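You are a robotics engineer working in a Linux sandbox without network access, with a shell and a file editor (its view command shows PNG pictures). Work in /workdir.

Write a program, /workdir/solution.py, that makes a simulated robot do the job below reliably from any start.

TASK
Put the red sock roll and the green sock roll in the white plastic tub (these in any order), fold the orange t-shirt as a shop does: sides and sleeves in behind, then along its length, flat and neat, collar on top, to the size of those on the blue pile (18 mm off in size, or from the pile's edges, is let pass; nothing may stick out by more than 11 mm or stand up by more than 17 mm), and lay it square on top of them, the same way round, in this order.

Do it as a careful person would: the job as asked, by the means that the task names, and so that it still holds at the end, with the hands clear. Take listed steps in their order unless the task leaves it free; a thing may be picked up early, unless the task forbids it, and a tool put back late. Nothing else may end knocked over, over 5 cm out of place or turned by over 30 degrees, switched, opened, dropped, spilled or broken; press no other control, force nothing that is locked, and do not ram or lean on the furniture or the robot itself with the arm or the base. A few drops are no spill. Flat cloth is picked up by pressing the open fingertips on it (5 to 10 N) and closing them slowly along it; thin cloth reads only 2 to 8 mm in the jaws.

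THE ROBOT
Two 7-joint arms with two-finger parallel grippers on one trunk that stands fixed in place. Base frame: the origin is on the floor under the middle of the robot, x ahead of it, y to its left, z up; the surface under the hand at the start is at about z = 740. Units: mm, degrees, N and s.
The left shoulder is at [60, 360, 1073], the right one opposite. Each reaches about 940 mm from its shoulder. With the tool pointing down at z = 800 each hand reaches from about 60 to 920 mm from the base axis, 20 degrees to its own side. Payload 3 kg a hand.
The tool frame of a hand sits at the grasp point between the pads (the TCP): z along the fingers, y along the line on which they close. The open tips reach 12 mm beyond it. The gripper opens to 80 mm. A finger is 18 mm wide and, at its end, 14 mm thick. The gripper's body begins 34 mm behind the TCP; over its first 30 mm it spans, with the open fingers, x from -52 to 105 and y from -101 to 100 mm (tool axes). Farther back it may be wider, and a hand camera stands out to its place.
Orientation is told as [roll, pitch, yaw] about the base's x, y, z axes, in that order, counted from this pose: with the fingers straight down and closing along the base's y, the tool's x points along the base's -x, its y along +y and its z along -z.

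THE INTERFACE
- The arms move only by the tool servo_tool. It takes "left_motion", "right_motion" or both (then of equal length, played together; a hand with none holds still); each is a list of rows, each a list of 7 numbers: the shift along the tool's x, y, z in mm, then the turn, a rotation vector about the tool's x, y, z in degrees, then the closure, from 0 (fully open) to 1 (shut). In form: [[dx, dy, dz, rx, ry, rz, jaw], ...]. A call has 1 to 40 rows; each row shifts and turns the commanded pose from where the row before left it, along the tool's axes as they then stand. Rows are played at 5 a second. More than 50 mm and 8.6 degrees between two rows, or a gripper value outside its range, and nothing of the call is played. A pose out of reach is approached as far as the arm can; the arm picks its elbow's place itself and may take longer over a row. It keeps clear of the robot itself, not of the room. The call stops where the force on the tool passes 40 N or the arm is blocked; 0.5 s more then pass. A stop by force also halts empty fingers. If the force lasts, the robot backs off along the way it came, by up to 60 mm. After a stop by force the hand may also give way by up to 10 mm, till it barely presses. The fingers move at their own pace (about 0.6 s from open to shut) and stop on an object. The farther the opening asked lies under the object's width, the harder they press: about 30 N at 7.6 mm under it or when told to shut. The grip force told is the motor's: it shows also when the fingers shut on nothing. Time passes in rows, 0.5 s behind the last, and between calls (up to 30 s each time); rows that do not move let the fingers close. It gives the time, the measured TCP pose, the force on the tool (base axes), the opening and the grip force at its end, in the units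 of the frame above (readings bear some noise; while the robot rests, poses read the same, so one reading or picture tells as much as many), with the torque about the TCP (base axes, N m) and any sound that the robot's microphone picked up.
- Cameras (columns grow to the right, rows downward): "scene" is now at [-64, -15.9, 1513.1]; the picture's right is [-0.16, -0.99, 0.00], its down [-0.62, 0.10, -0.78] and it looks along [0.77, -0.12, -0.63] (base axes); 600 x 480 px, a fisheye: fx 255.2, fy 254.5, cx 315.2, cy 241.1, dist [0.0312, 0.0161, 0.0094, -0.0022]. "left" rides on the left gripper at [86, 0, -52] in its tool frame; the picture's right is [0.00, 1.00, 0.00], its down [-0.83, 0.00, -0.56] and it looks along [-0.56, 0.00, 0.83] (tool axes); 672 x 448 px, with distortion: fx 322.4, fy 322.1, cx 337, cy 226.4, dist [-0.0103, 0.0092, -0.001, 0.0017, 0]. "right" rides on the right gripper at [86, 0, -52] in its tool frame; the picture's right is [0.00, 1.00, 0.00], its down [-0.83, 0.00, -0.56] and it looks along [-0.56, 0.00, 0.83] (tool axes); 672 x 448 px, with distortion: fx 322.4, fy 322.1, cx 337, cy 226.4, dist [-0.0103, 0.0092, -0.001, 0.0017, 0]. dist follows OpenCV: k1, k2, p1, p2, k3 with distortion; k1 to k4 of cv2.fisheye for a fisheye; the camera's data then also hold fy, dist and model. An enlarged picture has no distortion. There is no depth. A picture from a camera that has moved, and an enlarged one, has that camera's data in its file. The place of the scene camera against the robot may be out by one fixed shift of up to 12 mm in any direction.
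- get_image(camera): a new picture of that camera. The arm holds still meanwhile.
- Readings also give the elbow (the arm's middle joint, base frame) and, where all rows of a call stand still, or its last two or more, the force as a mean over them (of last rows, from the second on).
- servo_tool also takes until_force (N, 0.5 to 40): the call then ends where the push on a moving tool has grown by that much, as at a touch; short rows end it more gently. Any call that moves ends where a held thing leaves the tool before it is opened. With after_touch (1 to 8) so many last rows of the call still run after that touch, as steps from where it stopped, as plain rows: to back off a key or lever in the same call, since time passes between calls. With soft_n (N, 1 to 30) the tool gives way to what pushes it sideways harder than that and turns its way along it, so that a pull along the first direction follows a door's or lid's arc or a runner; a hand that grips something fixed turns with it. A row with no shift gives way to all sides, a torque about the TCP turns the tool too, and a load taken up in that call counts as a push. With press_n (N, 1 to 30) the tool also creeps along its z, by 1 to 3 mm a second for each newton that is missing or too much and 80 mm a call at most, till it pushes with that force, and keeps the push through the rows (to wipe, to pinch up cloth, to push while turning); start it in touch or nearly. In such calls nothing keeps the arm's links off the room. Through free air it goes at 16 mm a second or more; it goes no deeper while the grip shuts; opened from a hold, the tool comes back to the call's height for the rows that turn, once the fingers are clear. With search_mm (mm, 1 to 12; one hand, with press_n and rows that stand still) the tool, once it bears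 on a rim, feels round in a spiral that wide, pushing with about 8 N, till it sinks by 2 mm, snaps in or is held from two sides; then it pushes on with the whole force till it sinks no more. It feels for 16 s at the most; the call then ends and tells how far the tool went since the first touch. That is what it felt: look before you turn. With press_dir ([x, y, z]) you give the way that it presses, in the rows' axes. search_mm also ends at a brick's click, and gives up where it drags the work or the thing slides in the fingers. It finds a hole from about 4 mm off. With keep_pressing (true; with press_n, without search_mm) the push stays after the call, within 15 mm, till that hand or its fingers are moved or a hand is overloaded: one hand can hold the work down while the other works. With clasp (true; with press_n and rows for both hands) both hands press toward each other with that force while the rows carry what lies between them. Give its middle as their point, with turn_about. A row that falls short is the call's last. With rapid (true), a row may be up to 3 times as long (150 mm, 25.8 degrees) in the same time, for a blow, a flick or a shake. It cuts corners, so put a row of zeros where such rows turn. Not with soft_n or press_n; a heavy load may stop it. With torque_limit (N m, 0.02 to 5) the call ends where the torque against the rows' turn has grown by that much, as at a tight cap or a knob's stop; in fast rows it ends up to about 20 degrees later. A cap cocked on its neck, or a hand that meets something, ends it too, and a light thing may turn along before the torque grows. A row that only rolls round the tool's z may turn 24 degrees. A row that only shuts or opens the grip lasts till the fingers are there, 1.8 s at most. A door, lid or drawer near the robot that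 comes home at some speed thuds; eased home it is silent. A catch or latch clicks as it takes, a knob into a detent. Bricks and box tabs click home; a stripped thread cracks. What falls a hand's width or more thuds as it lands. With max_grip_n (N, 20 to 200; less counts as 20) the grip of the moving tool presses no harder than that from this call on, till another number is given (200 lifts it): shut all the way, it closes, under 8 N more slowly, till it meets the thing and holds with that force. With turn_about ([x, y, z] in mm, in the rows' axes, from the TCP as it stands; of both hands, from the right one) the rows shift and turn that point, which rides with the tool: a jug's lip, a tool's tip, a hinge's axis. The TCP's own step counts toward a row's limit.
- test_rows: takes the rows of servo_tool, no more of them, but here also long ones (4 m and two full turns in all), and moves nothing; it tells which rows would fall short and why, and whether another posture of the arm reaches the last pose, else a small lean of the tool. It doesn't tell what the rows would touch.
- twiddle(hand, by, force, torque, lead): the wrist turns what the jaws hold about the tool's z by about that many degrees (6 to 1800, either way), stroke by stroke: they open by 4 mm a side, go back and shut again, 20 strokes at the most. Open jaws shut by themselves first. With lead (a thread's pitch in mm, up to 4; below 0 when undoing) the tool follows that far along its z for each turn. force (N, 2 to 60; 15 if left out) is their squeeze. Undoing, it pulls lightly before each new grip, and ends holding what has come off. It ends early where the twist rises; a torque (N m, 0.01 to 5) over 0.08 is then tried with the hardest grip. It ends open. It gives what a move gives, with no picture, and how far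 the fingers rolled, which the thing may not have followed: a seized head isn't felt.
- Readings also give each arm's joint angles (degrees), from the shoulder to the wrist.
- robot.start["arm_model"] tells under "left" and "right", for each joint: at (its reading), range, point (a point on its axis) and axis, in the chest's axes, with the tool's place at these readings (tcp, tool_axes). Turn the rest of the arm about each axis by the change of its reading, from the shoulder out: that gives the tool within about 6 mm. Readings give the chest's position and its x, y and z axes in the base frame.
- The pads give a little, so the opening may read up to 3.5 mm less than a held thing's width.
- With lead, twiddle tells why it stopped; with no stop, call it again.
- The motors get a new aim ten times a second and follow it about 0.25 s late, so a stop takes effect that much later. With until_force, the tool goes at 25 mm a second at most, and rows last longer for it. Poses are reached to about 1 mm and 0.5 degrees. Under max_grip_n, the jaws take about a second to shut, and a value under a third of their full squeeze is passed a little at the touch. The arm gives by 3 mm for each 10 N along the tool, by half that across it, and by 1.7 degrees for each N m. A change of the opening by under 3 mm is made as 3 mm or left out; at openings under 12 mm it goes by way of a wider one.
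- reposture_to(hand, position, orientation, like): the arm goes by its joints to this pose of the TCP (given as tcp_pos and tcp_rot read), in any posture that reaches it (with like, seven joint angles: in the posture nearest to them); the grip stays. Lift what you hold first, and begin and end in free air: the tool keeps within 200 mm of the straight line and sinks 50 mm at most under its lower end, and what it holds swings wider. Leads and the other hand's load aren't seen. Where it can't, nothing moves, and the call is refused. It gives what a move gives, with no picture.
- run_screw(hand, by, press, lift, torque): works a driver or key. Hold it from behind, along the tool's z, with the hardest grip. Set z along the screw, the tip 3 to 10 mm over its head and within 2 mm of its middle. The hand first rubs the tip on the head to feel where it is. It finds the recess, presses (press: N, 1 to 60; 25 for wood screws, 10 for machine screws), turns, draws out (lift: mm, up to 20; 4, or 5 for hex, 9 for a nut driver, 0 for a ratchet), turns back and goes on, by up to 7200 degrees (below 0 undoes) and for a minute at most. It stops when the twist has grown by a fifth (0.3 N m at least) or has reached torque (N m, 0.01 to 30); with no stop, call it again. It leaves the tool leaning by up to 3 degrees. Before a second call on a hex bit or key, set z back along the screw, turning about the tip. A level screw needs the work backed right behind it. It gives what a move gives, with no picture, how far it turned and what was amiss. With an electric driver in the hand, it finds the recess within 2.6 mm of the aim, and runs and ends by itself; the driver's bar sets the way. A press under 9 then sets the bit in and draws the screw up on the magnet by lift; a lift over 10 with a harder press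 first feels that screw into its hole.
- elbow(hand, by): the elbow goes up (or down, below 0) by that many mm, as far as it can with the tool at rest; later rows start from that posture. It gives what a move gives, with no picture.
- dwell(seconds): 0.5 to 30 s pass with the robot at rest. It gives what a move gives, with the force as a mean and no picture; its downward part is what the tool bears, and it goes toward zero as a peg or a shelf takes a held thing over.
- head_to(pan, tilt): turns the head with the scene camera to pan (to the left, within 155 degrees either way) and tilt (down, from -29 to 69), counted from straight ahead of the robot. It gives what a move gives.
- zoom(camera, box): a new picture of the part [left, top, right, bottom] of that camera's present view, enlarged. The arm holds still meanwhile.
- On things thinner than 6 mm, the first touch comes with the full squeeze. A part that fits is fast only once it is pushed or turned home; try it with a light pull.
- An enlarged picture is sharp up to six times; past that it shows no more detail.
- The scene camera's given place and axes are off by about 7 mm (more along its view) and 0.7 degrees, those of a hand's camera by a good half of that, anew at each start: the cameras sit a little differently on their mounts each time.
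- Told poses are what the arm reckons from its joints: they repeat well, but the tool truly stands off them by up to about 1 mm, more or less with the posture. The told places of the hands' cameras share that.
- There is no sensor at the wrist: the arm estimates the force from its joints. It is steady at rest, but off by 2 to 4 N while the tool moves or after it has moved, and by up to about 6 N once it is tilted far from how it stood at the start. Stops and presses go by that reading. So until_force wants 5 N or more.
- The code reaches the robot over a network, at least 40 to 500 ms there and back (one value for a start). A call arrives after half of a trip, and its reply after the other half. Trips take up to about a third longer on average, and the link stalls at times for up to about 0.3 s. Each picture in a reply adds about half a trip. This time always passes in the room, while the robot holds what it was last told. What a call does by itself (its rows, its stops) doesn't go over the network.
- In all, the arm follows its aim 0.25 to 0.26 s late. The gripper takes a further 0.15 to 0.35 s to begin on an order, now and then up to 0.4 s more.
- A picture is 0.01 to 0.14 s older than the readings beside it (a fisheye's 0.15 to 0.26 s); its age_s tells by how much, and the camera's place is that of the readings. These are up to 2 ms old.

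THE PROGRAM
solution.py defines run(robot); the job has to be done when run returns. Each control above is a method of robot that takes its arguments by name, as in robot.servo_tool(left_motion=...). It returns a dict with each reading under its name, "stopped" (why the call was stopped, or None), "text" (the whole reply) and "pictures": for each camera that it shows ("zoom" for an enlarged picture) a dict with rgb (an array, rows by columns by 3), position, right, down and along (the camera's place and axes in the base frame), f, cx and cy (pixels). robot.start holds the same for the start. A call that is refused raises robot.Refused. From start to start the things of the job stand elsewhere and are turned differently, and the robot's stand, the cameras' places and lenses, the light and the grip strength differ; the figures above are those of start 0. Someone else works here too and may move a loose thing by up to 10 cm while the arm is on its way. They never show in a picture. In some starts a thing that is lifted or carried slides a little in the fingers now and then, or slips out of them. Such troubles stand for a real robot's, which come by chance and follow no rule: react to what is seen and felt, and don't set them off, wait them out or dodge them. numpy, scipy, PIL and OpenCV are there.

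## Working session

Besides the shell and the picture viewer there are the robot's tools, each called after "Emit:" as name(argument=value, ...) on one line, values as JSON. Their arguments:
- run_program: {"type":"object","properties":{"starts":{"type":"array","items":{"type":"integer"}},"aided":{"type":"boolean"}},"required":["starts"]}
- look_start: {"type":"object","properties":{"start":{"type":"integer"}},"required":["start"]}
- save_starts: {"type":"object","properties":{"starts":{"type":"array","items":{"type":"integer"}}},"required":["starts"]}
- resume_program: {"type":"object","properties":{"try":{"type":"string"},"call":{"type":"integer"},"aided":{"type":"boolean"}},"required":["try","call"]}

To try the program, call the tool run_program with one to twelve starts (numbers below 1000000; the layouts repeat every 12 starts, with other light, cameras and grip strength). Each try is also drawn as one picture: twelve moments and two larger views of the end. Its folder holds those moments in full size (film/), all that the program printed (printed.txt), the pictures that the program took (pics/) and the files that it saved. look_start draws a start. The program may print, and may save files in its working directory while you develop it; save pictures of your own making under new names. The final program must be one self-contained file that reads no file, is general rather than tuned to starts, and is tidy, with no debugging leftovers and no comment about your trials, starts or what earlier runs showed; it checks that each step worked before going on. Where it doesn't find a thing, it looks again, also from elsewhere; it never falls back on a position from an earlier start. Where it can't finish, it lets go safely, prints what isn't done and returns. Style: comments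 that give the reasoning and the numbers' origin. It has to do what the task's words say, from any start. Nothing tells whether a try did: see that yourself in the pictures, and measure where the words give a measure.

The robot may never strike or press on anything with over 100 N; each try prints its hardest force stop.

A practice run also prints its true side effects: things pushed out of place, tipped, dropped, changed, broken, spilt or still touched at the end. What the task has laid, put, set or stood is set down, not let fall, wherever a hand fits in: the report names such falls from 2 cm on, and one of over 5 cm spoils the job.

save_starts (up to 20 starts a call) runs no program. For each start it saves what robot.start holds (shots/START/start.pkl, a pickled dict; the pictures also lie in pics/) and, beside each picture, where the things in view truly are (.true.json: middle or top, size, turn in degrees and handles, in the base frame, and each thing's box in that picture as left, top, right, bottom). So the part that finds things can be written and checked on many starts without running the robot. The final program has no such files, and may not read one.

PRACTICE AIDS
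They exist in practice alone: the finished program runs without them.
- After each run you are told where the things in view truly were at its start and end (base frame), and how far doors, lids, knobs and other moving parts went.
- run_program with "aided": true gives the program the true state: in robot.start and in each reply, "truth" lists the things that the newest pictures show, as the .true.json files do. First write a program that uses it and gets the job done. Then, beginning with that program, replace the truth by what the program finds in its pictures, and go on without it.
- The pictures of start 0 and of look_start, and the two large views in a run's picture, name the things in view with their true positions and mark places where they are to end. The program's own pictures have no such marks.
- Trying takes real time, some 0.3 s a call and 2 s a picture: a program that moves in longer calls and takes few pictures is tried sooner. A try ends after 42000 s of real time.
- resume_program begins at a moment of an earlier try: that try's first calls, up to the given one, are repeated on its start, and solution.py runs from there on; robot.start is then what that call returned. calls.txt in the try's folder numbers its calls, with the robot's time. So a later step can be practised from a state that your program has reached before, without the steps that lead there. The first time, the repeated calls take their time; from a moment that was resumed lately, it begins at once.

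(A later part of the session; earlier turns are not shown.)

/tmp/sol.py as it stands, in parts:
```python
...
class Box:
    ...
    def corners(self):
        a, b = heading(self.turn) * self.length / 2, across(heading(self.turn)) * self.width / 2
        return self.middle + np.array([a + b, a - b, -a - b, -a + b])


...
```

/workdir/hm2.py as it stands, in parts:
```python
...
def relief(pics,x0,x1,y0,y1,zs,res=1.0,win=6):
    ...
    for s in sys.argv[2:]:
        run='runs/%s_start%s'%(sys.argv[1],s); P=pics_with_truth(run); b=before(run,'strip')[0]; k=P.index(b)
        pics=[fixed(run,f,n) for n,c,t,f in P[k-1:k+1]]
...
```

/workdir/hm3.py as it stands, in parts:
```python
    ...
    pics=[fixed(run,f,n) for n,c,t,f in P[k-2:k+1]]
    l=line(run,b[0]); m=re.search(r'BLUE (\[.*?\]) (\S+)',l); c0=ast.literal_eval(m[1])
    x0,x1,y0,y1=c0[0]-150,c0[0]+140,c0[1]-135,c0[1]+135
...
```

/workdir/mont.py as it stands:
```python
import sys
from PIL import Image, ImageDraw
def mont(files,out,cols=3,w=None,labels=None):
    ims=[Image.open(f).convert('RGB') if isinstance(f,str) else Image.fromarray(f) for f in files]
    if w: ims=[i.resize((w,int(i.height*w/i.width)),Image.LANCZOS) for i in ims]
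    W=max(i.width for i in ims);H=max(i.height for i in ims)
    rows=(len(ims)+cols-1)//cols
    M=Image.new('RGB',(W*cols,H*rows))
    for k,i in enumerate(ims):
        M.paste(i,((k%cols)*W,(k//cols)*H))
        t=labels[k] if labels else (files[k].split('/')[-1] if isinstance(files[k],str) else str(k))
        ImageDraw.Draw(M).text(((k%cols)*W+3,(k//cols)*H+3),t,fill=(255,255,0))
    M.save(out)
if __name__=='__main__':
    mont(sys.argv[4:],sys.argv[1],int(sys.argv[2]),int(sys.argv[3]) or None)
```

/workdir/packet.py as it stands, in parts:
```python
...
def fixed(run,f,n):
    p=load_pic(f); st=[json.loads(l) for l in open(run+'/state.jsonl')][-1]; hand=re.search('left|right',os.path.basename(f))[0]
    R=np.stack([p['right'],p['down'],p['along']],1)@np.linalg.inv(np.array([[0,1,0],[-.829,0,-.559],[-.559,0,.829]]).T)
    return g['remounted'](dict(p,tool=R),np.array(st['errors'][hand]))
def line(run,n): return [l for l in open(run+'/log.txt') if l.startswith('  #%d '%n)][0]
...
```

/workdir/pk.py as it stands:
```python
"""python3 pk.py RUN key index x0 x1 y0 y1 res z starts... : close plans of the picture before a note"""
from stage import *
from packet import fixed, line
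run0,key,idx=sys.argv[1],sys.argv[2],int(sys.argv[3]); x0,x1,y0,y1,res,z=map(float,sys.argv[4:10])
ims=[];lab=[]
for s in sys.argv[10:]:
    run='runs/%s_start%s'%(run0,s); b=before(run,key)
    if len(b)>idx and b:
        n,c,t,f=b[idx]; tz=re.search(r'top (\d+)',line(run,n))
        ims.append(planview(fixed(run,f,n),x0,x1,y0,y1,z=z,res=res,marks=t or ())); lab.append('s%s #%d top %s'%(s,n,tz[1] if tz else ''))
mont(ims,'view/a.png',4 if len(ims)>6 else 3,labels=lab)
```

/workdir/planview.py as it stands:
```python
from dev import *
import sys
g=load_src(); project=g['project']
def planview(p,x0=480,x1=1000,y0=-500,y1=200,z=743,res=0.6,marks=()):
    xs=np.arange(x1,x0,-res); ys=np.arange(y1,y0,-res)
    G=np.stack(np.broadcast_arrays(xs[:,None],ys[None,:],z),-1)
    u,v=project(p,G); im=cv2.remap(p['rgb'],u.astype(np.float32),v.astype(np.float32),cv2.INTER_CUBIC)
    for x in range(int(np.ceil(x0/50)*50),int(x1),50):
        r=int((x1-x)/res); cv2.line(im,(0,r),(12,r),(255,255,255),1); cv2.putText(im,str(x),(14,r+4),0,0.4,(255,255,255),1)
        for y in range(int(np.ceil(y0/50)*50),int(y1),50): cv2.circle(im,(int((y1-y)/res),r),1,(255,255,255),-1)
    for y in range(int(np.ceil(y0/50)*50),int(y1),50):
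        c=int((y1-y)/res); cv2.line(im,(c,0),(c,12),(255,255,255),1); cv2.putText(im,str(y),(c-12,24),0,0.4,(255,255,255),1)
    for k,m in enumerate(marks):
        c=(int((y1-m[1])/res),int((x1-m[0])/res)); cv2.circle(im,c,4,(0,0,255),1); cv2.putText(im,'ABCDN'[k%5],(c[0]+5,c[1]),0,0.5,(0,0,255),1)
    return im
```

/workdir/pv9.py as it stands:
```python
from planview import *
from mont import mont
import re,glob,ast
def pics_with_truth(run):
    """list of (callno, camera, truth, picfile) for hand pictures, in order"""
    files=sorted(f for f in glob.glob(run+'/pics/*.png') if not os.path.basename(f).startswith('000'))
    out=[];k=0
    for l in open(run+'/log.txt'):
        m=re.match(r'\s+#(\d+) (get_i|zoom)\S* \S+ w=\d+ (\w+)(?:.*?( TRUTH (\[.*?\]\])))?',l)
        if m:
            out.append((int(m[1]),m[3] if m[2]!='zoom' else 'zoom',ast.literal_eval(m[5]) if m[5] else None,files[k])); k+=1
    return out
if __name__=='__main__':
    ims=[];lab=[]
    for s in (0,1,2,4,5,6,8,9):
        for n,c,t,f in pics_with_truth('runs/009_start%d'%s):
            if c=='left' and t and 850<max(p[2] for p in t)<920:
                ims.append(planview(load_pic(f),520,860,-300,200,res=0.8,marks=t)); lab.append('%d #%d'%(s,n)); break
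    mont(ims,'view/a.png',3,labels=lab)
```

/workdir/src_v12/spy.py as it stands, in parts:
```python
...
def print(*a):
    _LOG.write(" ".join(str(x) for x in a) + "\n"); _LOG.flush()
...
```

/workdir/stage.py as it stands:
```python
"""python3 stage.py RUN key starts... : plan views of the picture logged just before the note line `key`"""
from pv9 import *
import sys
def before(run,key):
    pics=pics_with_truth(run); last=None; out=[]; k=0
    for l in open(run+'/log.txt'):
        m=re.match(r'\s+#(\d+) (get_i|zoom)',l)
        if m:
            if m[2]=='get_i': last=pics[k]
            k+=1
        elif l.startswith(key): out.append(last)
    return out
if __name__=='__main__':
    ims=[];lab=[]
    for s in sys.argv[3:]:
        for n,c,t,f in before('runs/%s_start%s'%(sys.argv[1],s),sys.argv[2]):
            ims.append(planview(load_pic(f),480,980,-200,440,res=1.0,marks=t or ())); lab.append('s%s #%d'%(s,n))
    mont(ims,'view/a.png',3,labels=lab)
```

View /workdir/view/a.png

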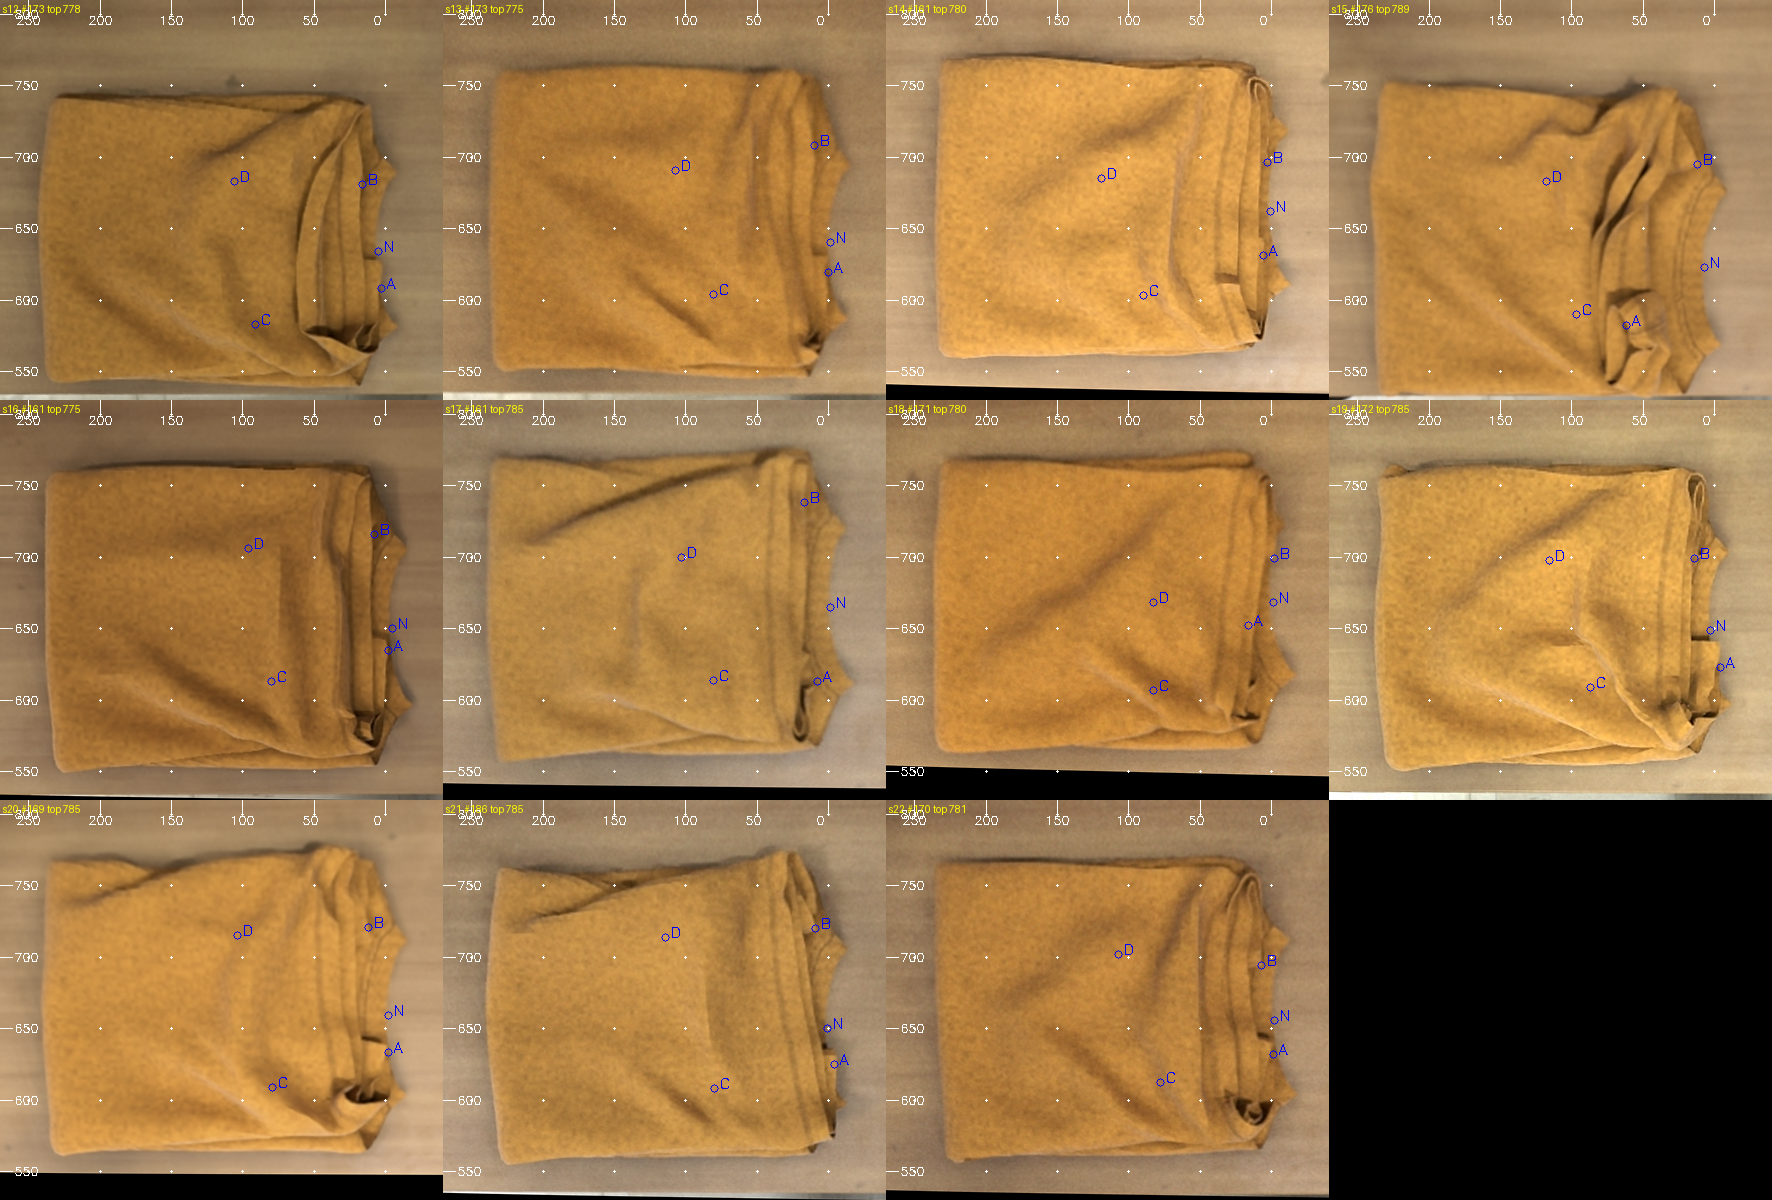

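```bash
cd /workdir; cat > hm4.py <<'E'
"""python3 hm4.py RUN start:index ... : height maps of the n-th stereo"""
from hm2 import *
ims=[];lab=[]
for a in sys.argv[2:]:
    s,i=a.split(':'); run='runs/%s_start%s'%(sys.argv[1],s); P=pics_with_truth(run); b=before(run,'stereo')[int(i)]; k=P.index(b)
    pics=[fixed(run,f,n) for n,c,t,f in P[k-2:k+1]]
    l=line(run,b[0]); m=re.search(r'BLUE (\[.*?\]) (\S+)',l); c0=ast.literal_eval(m[1])
    x0,x1,y0,y1=c0[0]-140,c0[0]+140,c0[1]-130,c0[1]+130
    H,Q=relief(pics,x0,x1,y0,y1,np.arange(780,830,1.0),res=0.9)
    c=cv2.applyColorMap(((H-781-5).clip(0,35)*7.28).astype(np.uint8),cv2.COLORMAP_JET)[...,::-1].copy(); c[Q<0.25]=0
    bx=g['Box'](c0,float(m[2]),215,244,0).corners(); cv2.polylines(c,[np.c_[(y1-bx[:,1])/0.9,(x1-bx[:,0])/0.9].astype(np.int32)],True,(255,255,255),1)
    ims.append(c); lab.append('s'+a+' top %d med %.0f'%(int(re.search(r' top (\d+)',l)[1])-781,np.median(H[50:-50,45:-45])-781))
mont(ims,'view/a.png',6,labels=lab)
E
python3 hm4.py 025 12:0 12:1 12:2 15:0 15:1 15:2 18:0 18:1 18:2 22:0 22:1 22:3 14:0 14:1 17:0 17:1 13:0 16:0; grep -E "passed its limit|blocked|leant" runs/025_start{12,13,14,15,16,17,18,19,21,22,23}/log.txt | sed -E 's/ e\[[^]]*\]( q\[[^]]*\])?//g; s/runs.025_start//; s/.log.txt://; s/\(the readings.*//; s/the force on the tool//' | cut -c1-190
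```

```text
12  #87 servo t=182.4(+2.9) w=1925 8r press_n L[640  50 752][  0   0 -83] w5.0 F[2 1 3] stopped in row 8 (left hand):  passed its limit at 40 N 
12  #254 servo t=505.1(+1.5) w=8817 11r  R[ 665 -108  763][ 0 22 99] w79.6 F[0 0 0] stopped in row 5 (right hand):  passed its limit at 40 N 
12  #266 servo t=530.7(+1.9) w=9483 7r  R[ 784 -562  790][  0 -15 109] w79.6 F[0 0 1] stopped in row 7 (right hand):  passed its limit at 40 N 
13  #62 servo t=142.4(+4.4) w=775 17r  L[880 325 790][ 0 -9  0] w79.7 F[-2  1  1] stopped in row 17 (left hand):  passed its limit at 40 N 
13  #238 servo t=561.4(+2.9) w=9627 10r  R[ 661 -242  762][  0  22 101] w80.0 F[ 0  0 -1] stopped in row 10 (right hand):  passed its limit at 40 N 
15  #62 servo t=131.4(+1.8) w=707 20r  L[555 290 790][0 0 0] w80.0 F[-1  2  0] stopped in row 5 (left hand):  passed its limit at 40 N 
15  #63 servo t=134.1(+2.7) w=715 16r  L[730 291 790][0 0 0] w80.0 F[-1  1 -1] stopped in row 10 (left hand):  passed its limit at 40 N 
18  #71 servo t=139.4(+1.6) w=760 13r  R[ 688 -119  764][ 0 22 94] w80.2 F[-2  1 -2] stopped in row 6 (right hand):  passed its limit at 40 N 
19  #62 servo t=116.7(+3.2) w=644 17r  L[786 322 790][ 0  0 -2] w80.1 F[0 0 0] stopped in row 14 (left hand):  passed its limit at 40 N 
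19  #237 servo t=472.6(+1.4) w=8440 11r  R[ 664 -111  762][ 0 22 99] w80.1 F[-1  1  1] stopped in row 4 (right hand):  passed its limit at 40 N 
19  #249 servo t=496.6(+2.0) w=8759 7r  R[ 738 -570  783][  0 -15  97] w80.1 F[-3  2  0] stopped in row 7 (right hand):  passed its limit at 40 N 
19  #253 servo t=505.4(+1.9) w=8824 7r  R[ 735 -568  787][  0 -15  96] w80.1 F[-2  0  1] stopped in row 7 (right hand):  passed its limit at 40 N 
19  #289 servo t=566.0(+1.9) w=9434 7r  R[ 717 -558  787][  0 -15  93] w80.1 F[-1  1  0] stopped in row 7 (right hand):  passed its limit at 40 N 
19  #293 servo t=575.0(+2.3) w=9546 7r  R[ 718 -560  775][  2 -15  92] w80.1 F[-2 -1 -1] stopped in row 7 (right hand):  passed its limit at 41 N 
21  #83 servo t=171.7(+3.4) w=837 19r  L[744 304 791][0 0 3] w80.0 F[ 0  1 -2] stopped in row 14 (left hand):  passed its limit at 40 N 
21  #251 servo t=551.7(+1.9) w=9727 12r  R[ 669 -144  763][ 0 22 98] w80.0 F[0 0 1] stopped in row 6 (right hand):  passed its limit at 40 N 
22  #71 servo t=148.8(+2.3) w=828 7r  R[ 659 -296  763][ 0 22 94] w79.6 F[ 1 -1 -2] stopped in row 7 (right hand):  passed its limit at 40 N 
22  #161 servo t=369.4(+2.8) w=6379 13r  R[ 671 -413  764][  0 -15  88] w79.9 F[ 0 -1 -1] stopped in row 11 (right hand):  passed its limit at 40 N 
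22  #264 servo t=556.2(+1.9) w=10211 8r  R[ 666 -243  764][ 0 22 95] w77.9 F[ 1 -2 -2] stopped in row 6 (right hand):  passed its limit at 40 N 
22  #265 servo t=557.5(+1.3) w=10215 4r  R[ 662 -272  764][ 0 22 95] w77.9 F[ 0 -1 -1] stopped in row 4 (right hand):  passed its limit at 40 N 
22  #271 servo t=569.6(+1.6) w=10246 4r  R[ 662 -282  763][ 0 22 95] w77.9 F[ 0  0 -3] stopped in row 4 (right hand):  passed its limit at 40 N 
23  #62 servo t=143.5(+3.2) w=802 18r  L[721 239 790][ 0  0 -2] w79.9 F[ 3 -2 -1] stopped in row 12 (left hand):  passed its limit at 40 N 
```

View /workdir/view/a.png

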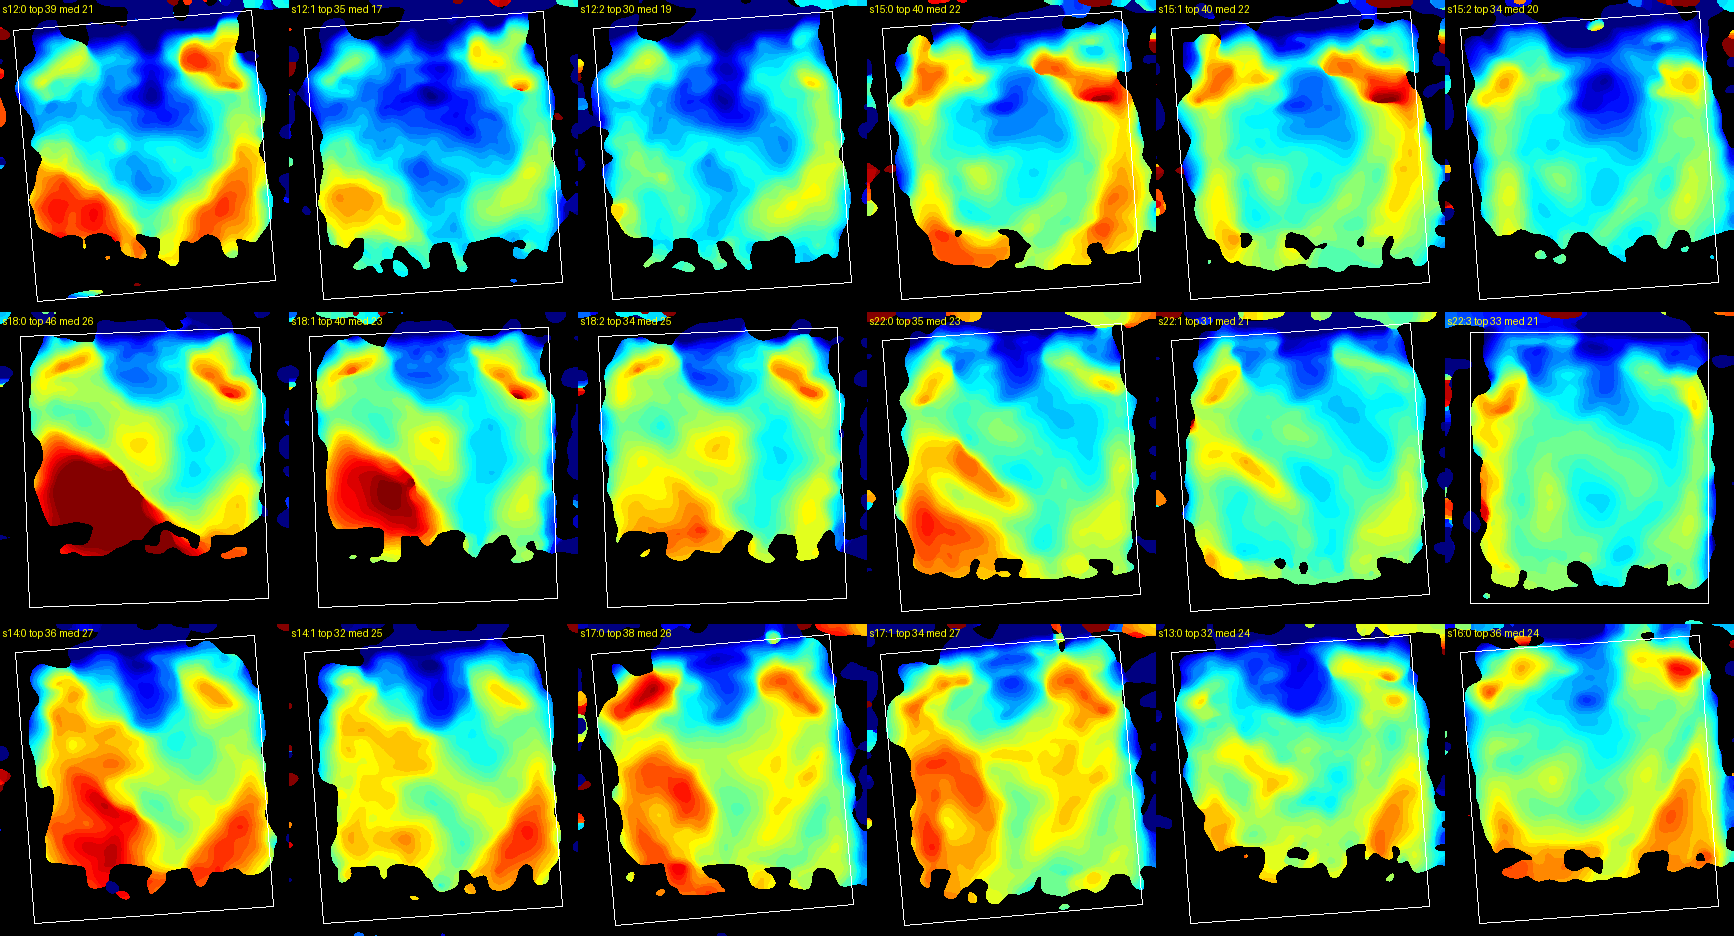

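```bash
cd /workdir; for s in 12 13 14 17 18 19 21 22; do echo "=== $s"; awk '/^RESTART/{f=1} f' runs/025_start$s/log.txt | sed -E 's/ e\[[^]]*\]( q\[[^]]*\])?//g; s/CORNERS.*//' | grep -E "^[a-zA-Z]|press_n" | cut -c1-170 | head -12; done; echo; awk '/^ACTION top/{f=1} f' runs/025_start16/log.txt | sed -E 's/ e\[[^]]*\]( q\[[^]]*\])?//g; s/CORNERS.*//; s/TRUTH.*top/top/' | cut -c1-150 | sed -n 22,80p
```

```text
=== 12
RESTART
  #291 servo t=571.9(+2.8) w=10051 8r press_n R[ 675 -319  801][-1  0 98] w2.9 F[2 2 6] 
CUTOFF
=== 13
RESTART
  #271 servo t=622.6(+3.1) w=10234 8r press_n R[ 630 -326  800][  0   0 100] w0.0 F[2 1 8] 
  #273 servo t=628.1(+3.6) w=10513 10r press_n R[ 630 -326  799][  0   0 100] w0.0 F[1 1 7] 
CUTOFF
=== 14
RESTART
  #252 servo t=583.7(+3.9) w=10536 8r press_n R[ 605 -446  801][ 0  0 85] w4.9 F[-1 -1  8] 
CUTOFF
=== 17
RESTART
  #246 servo t=476.8(+3.5) w=8273 8r press_n R[ 580 -359  801][ 0  0 99] w7.2 F[-4  1  9] 
  #259 servo t=503.4(+3.5) w=8697 8r press_n R[683 -24 753][  0   0 101] w6.7 F[-1  1  8] 
  #264 servo t=524.5(+7.0) w=9825 8r press_n L[686  -9 754][  0  -1 -61] w8.0 F[-3  0  9] 
diagonal 520.0
sleeve [[874.6 154.1] -6.4 m6.8] [647.0, 101.0]
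CUTOFF
=== 18
RESTART
  #266 servo t=513.9(+3.0) w=8792 8r press_n R[ 710 -169  798][ 0  0 92] w2.7 F[1 0 8] 
  #286 servo t=559.7(+7.0) w=9855 8r press_n R[624  34 755][ 0  0 86] w8.4 F[-2  0  8] 
CUTOFF
=== 19
RESTART
=== 21
RESTART
=== 22
RESTART
  #255 servo t=535.7(+7.1) w=9813 8r press_n R[ 593 -254  803][ 0  0 91] w7.8 F[1 0 8] 
  #283 servo t=592.8(+3.7) w=10499 8r press_n R[654 -19 754][ 0  0 94] w4.8 F[0 0 8] 
CUTOFF

  #219 servo t=465.8(+1.3) w=8298 2r  R[ 865 -246 1063][  5 -12   0] w79.9 F[-1  0  0] 
  #220 get_i t=465.8(+0.0) w=8300 right top 850 open 0.23 
  #221 servo t=467.1(+1.3) w=8304 2r  R[ 837 -166 1062][ 6 -8 -1] w79.9 F[1 1 1] 
  #222 get_i t=467.1(+0.0) w=8306 right top 850 open 0.23 
stereo [[ 792.6 -204.2] 8.6 182x217] [-8.0, 20.0, 53.0, 71.0, 71.0] 70.999 [746.0, -194.0] [-45.0, 18.0]
  #223 servo t=469.2(+2.1) w=8311 1r  L[ 499  540 1042][0 0 0] w79.9 F[1 0 0] 
  #224 servo t=472.4(+3.2) w=8322 13r  R[656 -87 867][ 0 22 99] w79.9 F[-1  0  0] 
  #225 servo t=474.6(+2.2) w=8329 7r  R[656 -86 763][ 0 22 98] w79.9 F[-1  1  2] 
  #226 servo t=478.4(+3.8) w=8456 16r  R[ 678 -368  764][ 0 22 89] w79.9 F[-2  3  3] 
  #227 servo t=479.3(+0.9) w=8492 1r  R[ 678 -357  763][ 0 22 89] w79.9 F[-2 -2 -1] 
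  #228 servo t=482.9(+3.6) w=8563 14r  R[ 671 -483 1116][ 0 14  0] w79.9 F[0 1 0] 
  #229 get_i t=482.9(+0.0) w=8565 right BLUE [717.0, -491.0] -74.0
  #230 servo t=484.6(+1.7) w=8569 2r  R[ 676 -484 1114][ 0 24  0] w79.9 F[-2  2 -2] 
  #231 get_i t=484.6(+0.0) w=8571 right BLUE [717.0, -491.0] -74.0
  #232 servo t=486.5(+1.9) w=8576 4r  R[ 672 -331 1114][ 0 14  0] w79.9 F[-1  0  0] 
  #233 get_i t=486.5(+0.0) w=8577 right BLUE [717.0, -491.0] -74.0
  #234 servo t=488.1(+1.6) w=8581 2r  R[ 675 -329 1114][ 0 25  0] w79.9 F[ 0  0 -1] 
  #235 get_i t=488.1(+0.0) w=8583 right BLUE [717.0, -491.0] -74.0
  #236 servo t=490.3(+2.2) w=8588 5r  R[ 674 -131 1115][ 0 14  0] w79.9 F[ 0  0 -2] 
  #237 get_i t=490.3(+0.0) w=8589 right
  #238 servo t=491.9(+1.6) w=8592 2r  R[ 674 -130 1114][ 1 24  0] w79.9 F[ 2  2 -2] 
  #239 get_i t=491.9(+0.0) w=8594 right
  #240 servo t=494.8(+2.9) w=8601 9r  R[ 675 -530 1116][ 0 14  0] w79.9 F[-1  2  0] 
  #241 get_i t=494.8(+0.0) w=8602 right BLUE [717.0, -491.0] -74.0
  #242 servo t=496.4(+1.6) w=8606 2r  R[ 675 -530 1113][ 0 24  0] w79.9 F[-2  0 -1] 
  #243 get_i t=496.4(+0.0) w=8607 right BLUE [717.0, -491.0] -74.0
  #244 servo t=499.5(+3.1) w=8615 6r  L[ 673  332 1116][ 0 15  0] w79.9 F[0 1 0] 
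  #245 get_i t=499.5(+0.0) w=8616 left BLUE [717.0, -491.0] -74.0
  #246 servo t=501.8(+2.3) w=8621 2r  L[ 676  329 1113][ 0 24  0] w79.9 F[0 2 1] 
  #247 get_i t=501.8(+0.0) w=8623 left BLUE [717.0, -491.0] -74.0
  #248 servo t=503.9(+2.1) w=8629 5r  L[ 674  129 1113][ 0 15  0] w79.9 F[0 2 1] 
  #249 get_i t=503.9(+0.0) w=8630 left BLUE [717.0, -491.0] -74.0
  #250 servo t=505.5(+1.6) w=8634 2r  L[ 675  131 1115][-1 23  0] w79.9 F[1 1 1] 
  #251 get_i t=505.5(+0.0) w=8636 left BLUE [717.0, -491.0] -74.0
  #252 servo t=508.5(+3.0) w=8643 9r  L[ 672  530 1115][ 0 14  0] w79.9 F[1 1 1] 
  #253 get_i t=508.5(+0.0) w=8645 left BLUE [717.0, -491.0] -74.0
  #254 servo t=510.0(+1.5) w=8648 2r  L[ 675  530 1114][ 0 25  0] w79.9 F[-1  0  2] 
  #255 get_i t=510.0(+0.0) w=8650 left BLUE [717.0, -491.0] -74.0
The shirt is taken up again: the full pile was not found
  #256 servo t=511.3(+1.3) w=8653 1r  L[ 675  530 1114][ 0 25  0] w79.9 F[0 0 1] R[ 675 -530 1113][ 0 24  0] w79.9 F[-1  1 -3] 
  #257 servo t=512.4(+1.1) w=8656 2r  L[ 676  540 1113][ 0 25  0] w79.9 F[0 2 1] R[ 675 -540 1113][ 0 24  0] w79.9 F[ 0  1 -2] 
  #258 repos t=515.5(+3.1) w=8664 left [ 500  540 1042][0 0 0] 
  #259 repos t=518.6(+3.1) w=8672 right [ 500 -540 1042][0 0 0] 
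  #260 servo t=520.4(+1.8) w=8676 5r  R[ 673 -484 1113][ 0 10  0] w79.9 F[-1  1 -2] 
  #261 get_i t=520.4(+0.0) w=8678 right BLUE [717.0, -491.0] -74.0
  #262 servo t=524.4(+4.0) w=8711 15r  R[ 708 -412  803][ 0  0 85] w40.1 F[0 2 4] 
  #263 servo t=527.1(+2.7) w=8839 8r press_n R[ 708 -412  802][ 0  0 85] w1.4 F[2 2 7] 
  #264 servo t=530.3(+3.2) w=9419 33r  L[ 500  541 1042][0 0 0] w79.9 F[0 0 1] R[ 705 -314 1213][ 0  0 78] w0.0 F[0 0 0] stopped in row 12 (right hand
The shirt is taken up again: the shirt slipped out of the fingers
  #265 servo t=531.9(+1.6) w=9466 1r  L[ 500  541 1042][0 0 0] w79.9 F[0 0 1] R[ 705 -314 1213][ 0  0 78] w79.9 F[0 0 1] 
  #266 servo t=533.5(+1.6) w=9471 4r  L[ 500  540 1042][0 0 0] w79.9 F[-1  0  1] R[ 705 -445 1214][ 0  0 78] w79.9 F[0 1 1] 
  #267 repos t=534.4(+0.9) w=9473 left [ 500  540 1042][0 0 0] 
  #268 repos t=537.1(+2.7) w=9480 right [ 500 -541 1042][0 0 0] 
  #269 servo t=538.8(+1.7) w=9484 5r  R[ 673 -484 1114][ 0 10  0] w79.9 F[ 0  0 -1] 
  #270 get_i t=538.8(+0.0) w=9485 right BLUE [717.0, -491.0] -74.0
  #271 servo t=542.8(+4.0) w=9533 15r  R[ 614 -403  801][ 0  0 85] w40.1 F[1 0 1] 
  #272 servo t=549.7(+6.9) w=9948 8r press_n R[ 614 -403  768][ 0  0 85] w0.0 F[-3  3  7] 
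  #273 servo t=551.6(+1.9) w=10056 3r  R[ 614 -403  774][ 0  0 85] w47.9 F[ 0  0 -2] 
  #274 servo t=555.5(+3.9) w=10279 10r press_n R[ 615 -403  757][-1  0 85] w0.7 F[0 0 8] 
```

```bash
cd /workdir; cat > pk2.py <<'E'
"""python3 pk2.py RUN x0 x1 y0 y1 res z start:key:index ... : close plans of the picture before a note"""
from stage import *
from packet import fixed, line
run0=sys.argv[1]; x0,x1,y0,y1,res,z=map(float,sys.argv[2:8])
ims=[];lab=[]
for a in sys.argv[8:]:
    s,key,idx=a.split(':'); run='runs/%s_start%s'%(run0,s); b=before(run,key); idx=int(idx)
    if len(b)>idx and b:
        n,c,t,f=b[idx]; tz=re.search(r'top (\d+)',line(run,n))
        ims.append(planview(fixed(run,f,n),x0,x1,y0,y1,z=z,res=res,marks=t or ())); lab.append('%s #%d top %s'%(a,n,tz[1] if tz else ''))
mont(ims,'view/a.png',4 if len(ims)>6 else 3,labels=lab)
E
python3 pk2.py 025 500 960 -300 400 1.5 743 23:sleeve:0 23:spread:0 23:spread:1 23:sleeve:1 23:spread:2 23:spread:3 23:spread:4 20:sleeve:0 20:spread:0 22:spread:0 12:spread:0 19:spread:0
```

```text
(no output)
```

View /workdir/view/a.png

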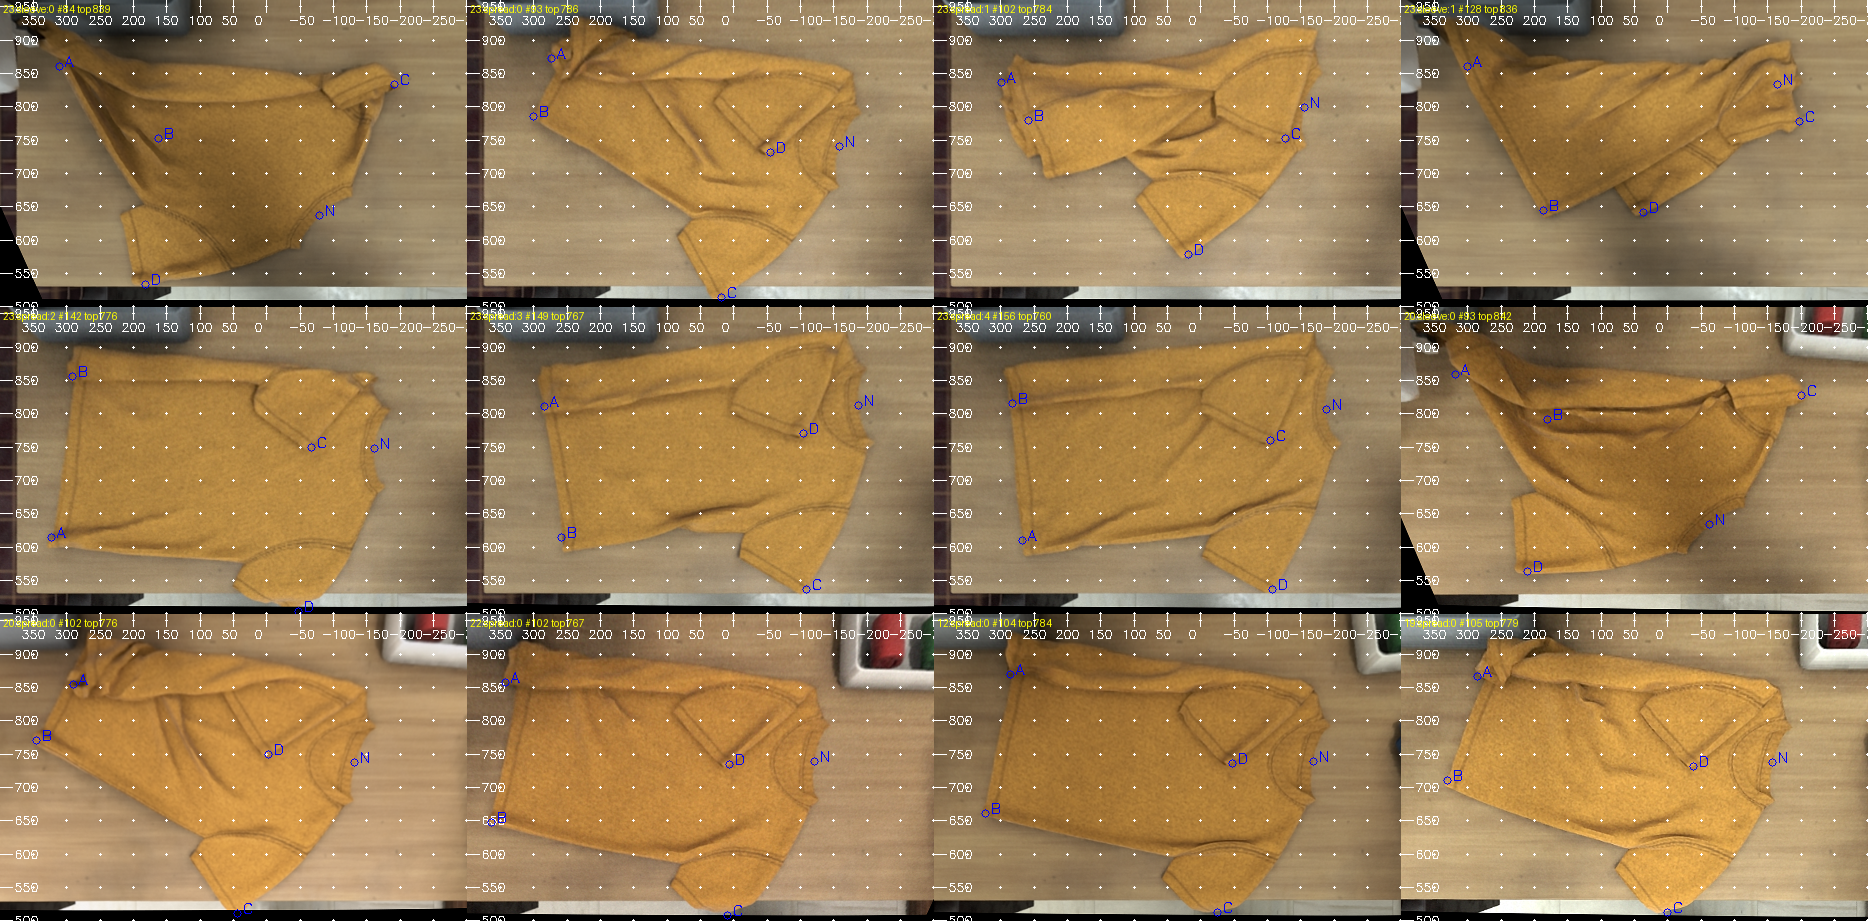

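```bash
cd /workdir; cat stage.py packet.py | head -70; for s in 12 13 14 15 16 17 18 19 21 22; do echo "s$s $(grep -m1 -B1 '^stacked' runs/025_start$s/log.txt | grep -o 'CORNERS.*')"; grep -m1 -A2 '^stacked' runs/025_start$s/log.txt | tr '\n' ' ' | cut -c1-230; echo; done; grep -B3 -m1 "#250 servo" runs/025_start20/log.txt | cut -c1-100; ls runs/025_start20/pics | grep -E "^24[5-9]"; cat runs/025_start20/calls.txt | sed -n 245,252p | cut -c1-200
```

```text
"""python3 stage.py RUN key starts... : plan views of the picture logged just before the note line `key`"""
from pv9 import *
import sys
def before(run,key):
    pics=pics_with_truth(run); last=None; out=[]; k=0
    for l in open(run+'/log.txt'):
        m=re.match(r'\s+#(\d+) (get_i|zoom)',l)
        if m:
            if m[2]=='get_i': last=pics[k]
            k+=1
        elif l.startswith(key): out.append(last)
    return out
if __name__=='__main__':
    ims=[];lab=[]
    for s in sys.argv[3:]:
        for n,c,t,f in before('runs/%s_start%s'%(sys.argv[1],s),sys.argv[2]):
            ims.append(planview(load_pic(f),480,980,-200,440,res=1.0,marks=t or ())); lab.append('s%s #%d'%(s,n))
    mont(ims,'view/a.png',3,labels=lab)
"""python3 packet.py RUN starts... : plan of the packet on the pile"""
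from stage import *
import json
def fixed(run,f,n):
    p=load_pic(f); st=[json.loads(l) for l in open(run+'/state.jsonl')][-1]; hand=re.search('left|right',os.path.basename(f))[0]
    R=np.stack([p['right'],p['down'],p['along']],1)@np.linalg.inv(np.array([[0,1,0],[-.829,0,-.559],[-.559,0,.829]]).T)
    return g['remounted'](dict(p,tool=R),np.array(st['errors'][hand]))
def line(run,n): return [l for l in open(run+'/log.txt') if l.startswith('  #%d '%n)][0]
if __name__=='__main__':
    ims=[];lab=[]
    for s in sys.argv[2:]:
        run='runs/%s_start%s'%(sys.argv[1],s)
        for n,c,t,f in before(run,'packet'):
            l=line(run,n); m=re.search(r'BLUE (\[.*?\]) (\S+)',l); c0=ast.literal_eval(m[1]) if m else [668,-250]
            im=planview(fixed(run,f,n),c0[0]-150,c0[0]+170,c0[1]-160,c0[1]+160,z=792,res=0.7,marks=t or ())
            if m:
                b=g['Box'](c0,float(m[2]),215,244,0).corners(); cv2.polylines(im,[np.c_[(c0[1]+160-b[:,1])/0.7,(c0[0]+170-b[:,0])/0.7].astype(np.int32)],True,(255,0,0),1)
            tz=re.search(r'top (\d+)',l); ims.append(im); lab.append('s%s top %s'%(s,tz[1] if tz else ''))
    mont(ims,'view/a.png',4,labels=lab)
s12 CORNERS [[794, -115, 793], [563, -123, 797], [584, -325, 788], [803, -284, 803]] BLUE [686.0, -211.0] -85.0
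stacked [[ 686.6 -211.8] 5.2 239x211] [[ 682.  -210.7] 4.2 230x207] 0.0 square 6.523 0.067 neat [[ 686.6 -211.8] 5.2 239x211] [239.0, 236.0] [211.0, 208.0] 2.081 15.463 

s13 CORNERS [[787, -113, 784], [556, -139, 803], [580, -338, 786], [811, -307, 781]] BLUE [679.0, -218.0] -86.0
stacked [[ 685.1 -225.7] 7.9 241x214] [[ 677.4 -219.7] 4.1 232x207] 0.0 square 14.929 0.098 neat [[ 685.1 -225.7] 7.9 241x214] [241.0, 236.0] [214.0, 209.0] 4.975 7.393 

s14 CORNERS [[778, -112, 793], [555, -132, 789], [580, -336, 790], [805, -296, 792]] BLUE [680.0, -215.0] -86.0
stacked [[ 676.5 -221.7] 6.0 243x205] [[ 676.4 -217.5] 4.2 232x209] 17.0 square 7.951 0.048 neat [[ 676.5 -221.7] 6.0 243x205] [243.0, 240.0] [205.0, 201.0] 2.12 8.44 

s15 CORNERS [[790, -105, 791], [550, -126, 789], [593, -336, 788], [810, -302, 793]] BLUE [688.0, -204.0] -86.0
stacked [[ 684.4 -213.4] 7.6 244x217] [[ 685.3 -206.3] 4.7 232x208] 0.0 square 13.425 0.071 neat [[ 684.4 -213.4] 7.6 244x217] [244.0, 237.0] [217.0, 212.0] 5.387 10.238 

s16 CORNERS [[792, -121, 790], [559, -132, 790], [592, -340, 802], [811, -302, 790]] BLUE [676.0, -218.0] -86.0
stacked [[ 684.6 -224.9] 5.6 239x218] [[ 675.1 -219.6] 4.0 232x209] 0.0 square 12.135 0.099 neat [[ 684.6 -224.9] 5.6 239x218] [239.0, 235.0] [218.0, 213.0] 3.577 4.987 

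s17 CORNERS [[781, -120, 784], [550, -142, 785], [579, -343, 779], [812, -303, 791]] BLUE [679.0, -218.0] -85.0
stacked [[ 679.5 -223.1] 8.7 243x212] [[ 675.4 -220.8] 5.8 232x209] 0.0 square 9.372 0.09 neat [[ 679.5 -223.1] 8.7 243x212] [243.0, 241.0] [212.0, 208.0] 1.973 14.816 

s18 CORNERS [[808, -128, 802], [599, -125, 793], [588, -326, 792], [820, -292, 785]] BLUE [692.0, -218.0] -88.0
stacked [[ 697.3 -219.1] 2.1 235x210] [[ 689.7 -219.7] 2.2 232x207] 0.0 square 7.812 0.1 neat [[ 697.3 -219.1] 2.1 235x210] [235.0, 230.0] [210.0, 204.0] 3.584 12.66 

s19 CORNERS [[793, -115, 789], [562, -127, 794], [583, -334, 789], [820, -289, 783]] BLUE [685.0, -212.0] -87.0
stacked [[ 684.8 -217.5] 6.8 242x211] [[ 681.9 -215.1] 4.8 233x206] 0.0 square 7.085 0.1 neat [[ 684.8 -217.5] 6.8 242x211] [242.0, 238.0] [211.0, 208.0] 2.026 15.28 

s21 CORNERS [[808, -117, 773], [567, -121, 792], [581, -326, 785], [807, -313, 782]] BLUE [686.0, -214.0] -85.0
stacked [[ 691.7 -216. ] 2.8 243x217] [[ 682.5 -216.3] 4.5 232x209] 0.0 square 12.581 0.054 neat [[ 691.7 -216. ] 2.8 243x217] [243.0, 237.0] [217.0, 204.0] 10.981 9.026 

s22 CORNERS [[787, -124, 782], [557, -130, 801], [560, -334, 790], [795, -310, 785]] BLUE [671.0, -220.0] -86.0
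stacked [[ 674.  -224.6] 1.6 238x213] [[ 668.9 -220.4] 4.1 232x208] 0.0 square 9.802 0.099 neat [[ 674.  -224.6] 1.6 238x213] [238.0, 234.0] [213.0, 209.0] 2.916 9.934 

  #247 get_i t=481.0(+0.0) w=8510 right TRUTH [[453, -220, 15], [463, -255, 35], [469, -203, 1], [47
  #248 servo t=483.2(+2.2) w=8516 3r  R[ 673 -538 1115][ 0 10  0] w79.9 F[ 1 -1  1] e[ 249 -402 1336
  #249 get_i t=483.2(+0.0) w=8518 right TRUTH [[453, -220, 15], [463, -255, 35], [469, -203, 1], [47
  #250 servo t=486.0(+2.8) w=8527 14r  R[ 593 -774  883][ 2  1 64] w46.2 F[ 1 -2  1] e[ 262 -505 128
245 478.3 s get_image
246 481.0 s servo_tool
247 481.1 s get_image
248 483.2 s servo_tool
249 483.3 s get_image
250 486.0 s servo_tool
251 487.9 s servo_tool
252 490.7 s servo_tool
```

```bash
cd /workdir; python3 pk.py 025 "strip " 0 520 790 -210 340 0.9 746 12 13 14 15 16 17 18 19 20 21 22; python3 - <<'E'
from PIL import Image
import glob
f=sorted(glob.glob('/workdir/runs/025_start20/pics/*right.png'))
import re
print(len(f), f[:3])
E
sed -n 1,40p pv9.py
```

```text
131 ['/workdir/runs/025_start20/pics/000_right.png', '/workdir/runs/025_start20/pics/011_right.png', '/workdir/runs/025_start20/pics/013_right.png']
from planview import *
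from mont import mont
import re,glob,ast
def pics_with_truth(run):
    """list of (callno, camera, truth, picfile) for hand pictures, in order"""
    files=sorted(f for f in glob.glob(run+'/pics/*.png') if not os.path.basename(f).startswith('000'))
    out=[];k=0
    for l in open(run+'/log.txt'):
        m=re.match(r'\s+#(\d+) (get_i|zoom)\S* \S+ w=\d+ (\w+)(?:.*?( TRUTH (\[.*?\]\])))?',l)
        if m:
            out.append((int(m[1]),m[3] if m[2]!='zoom' else 'zoom',ast.literal_eval(m[5]) if m[5] else None,files[k])); k+=1
    return out
if __name__=='__main__':
    ims=[];lab=[]
    for s in (0,1,2,4,5,6,8,9):
        for n,c,t,f in pics_with_truth('runs/009_start%d'%s):
            if c=='left' and t and 850<max(p[2] for p in t)<920:
                ims.append(planview(load_pic(f),520,860,-300,200,res=0.8,marks=t)); lab.append('%d #%d'%(s,n)); break
    mont(ims,'view/a.png',3,labels=lab)
```

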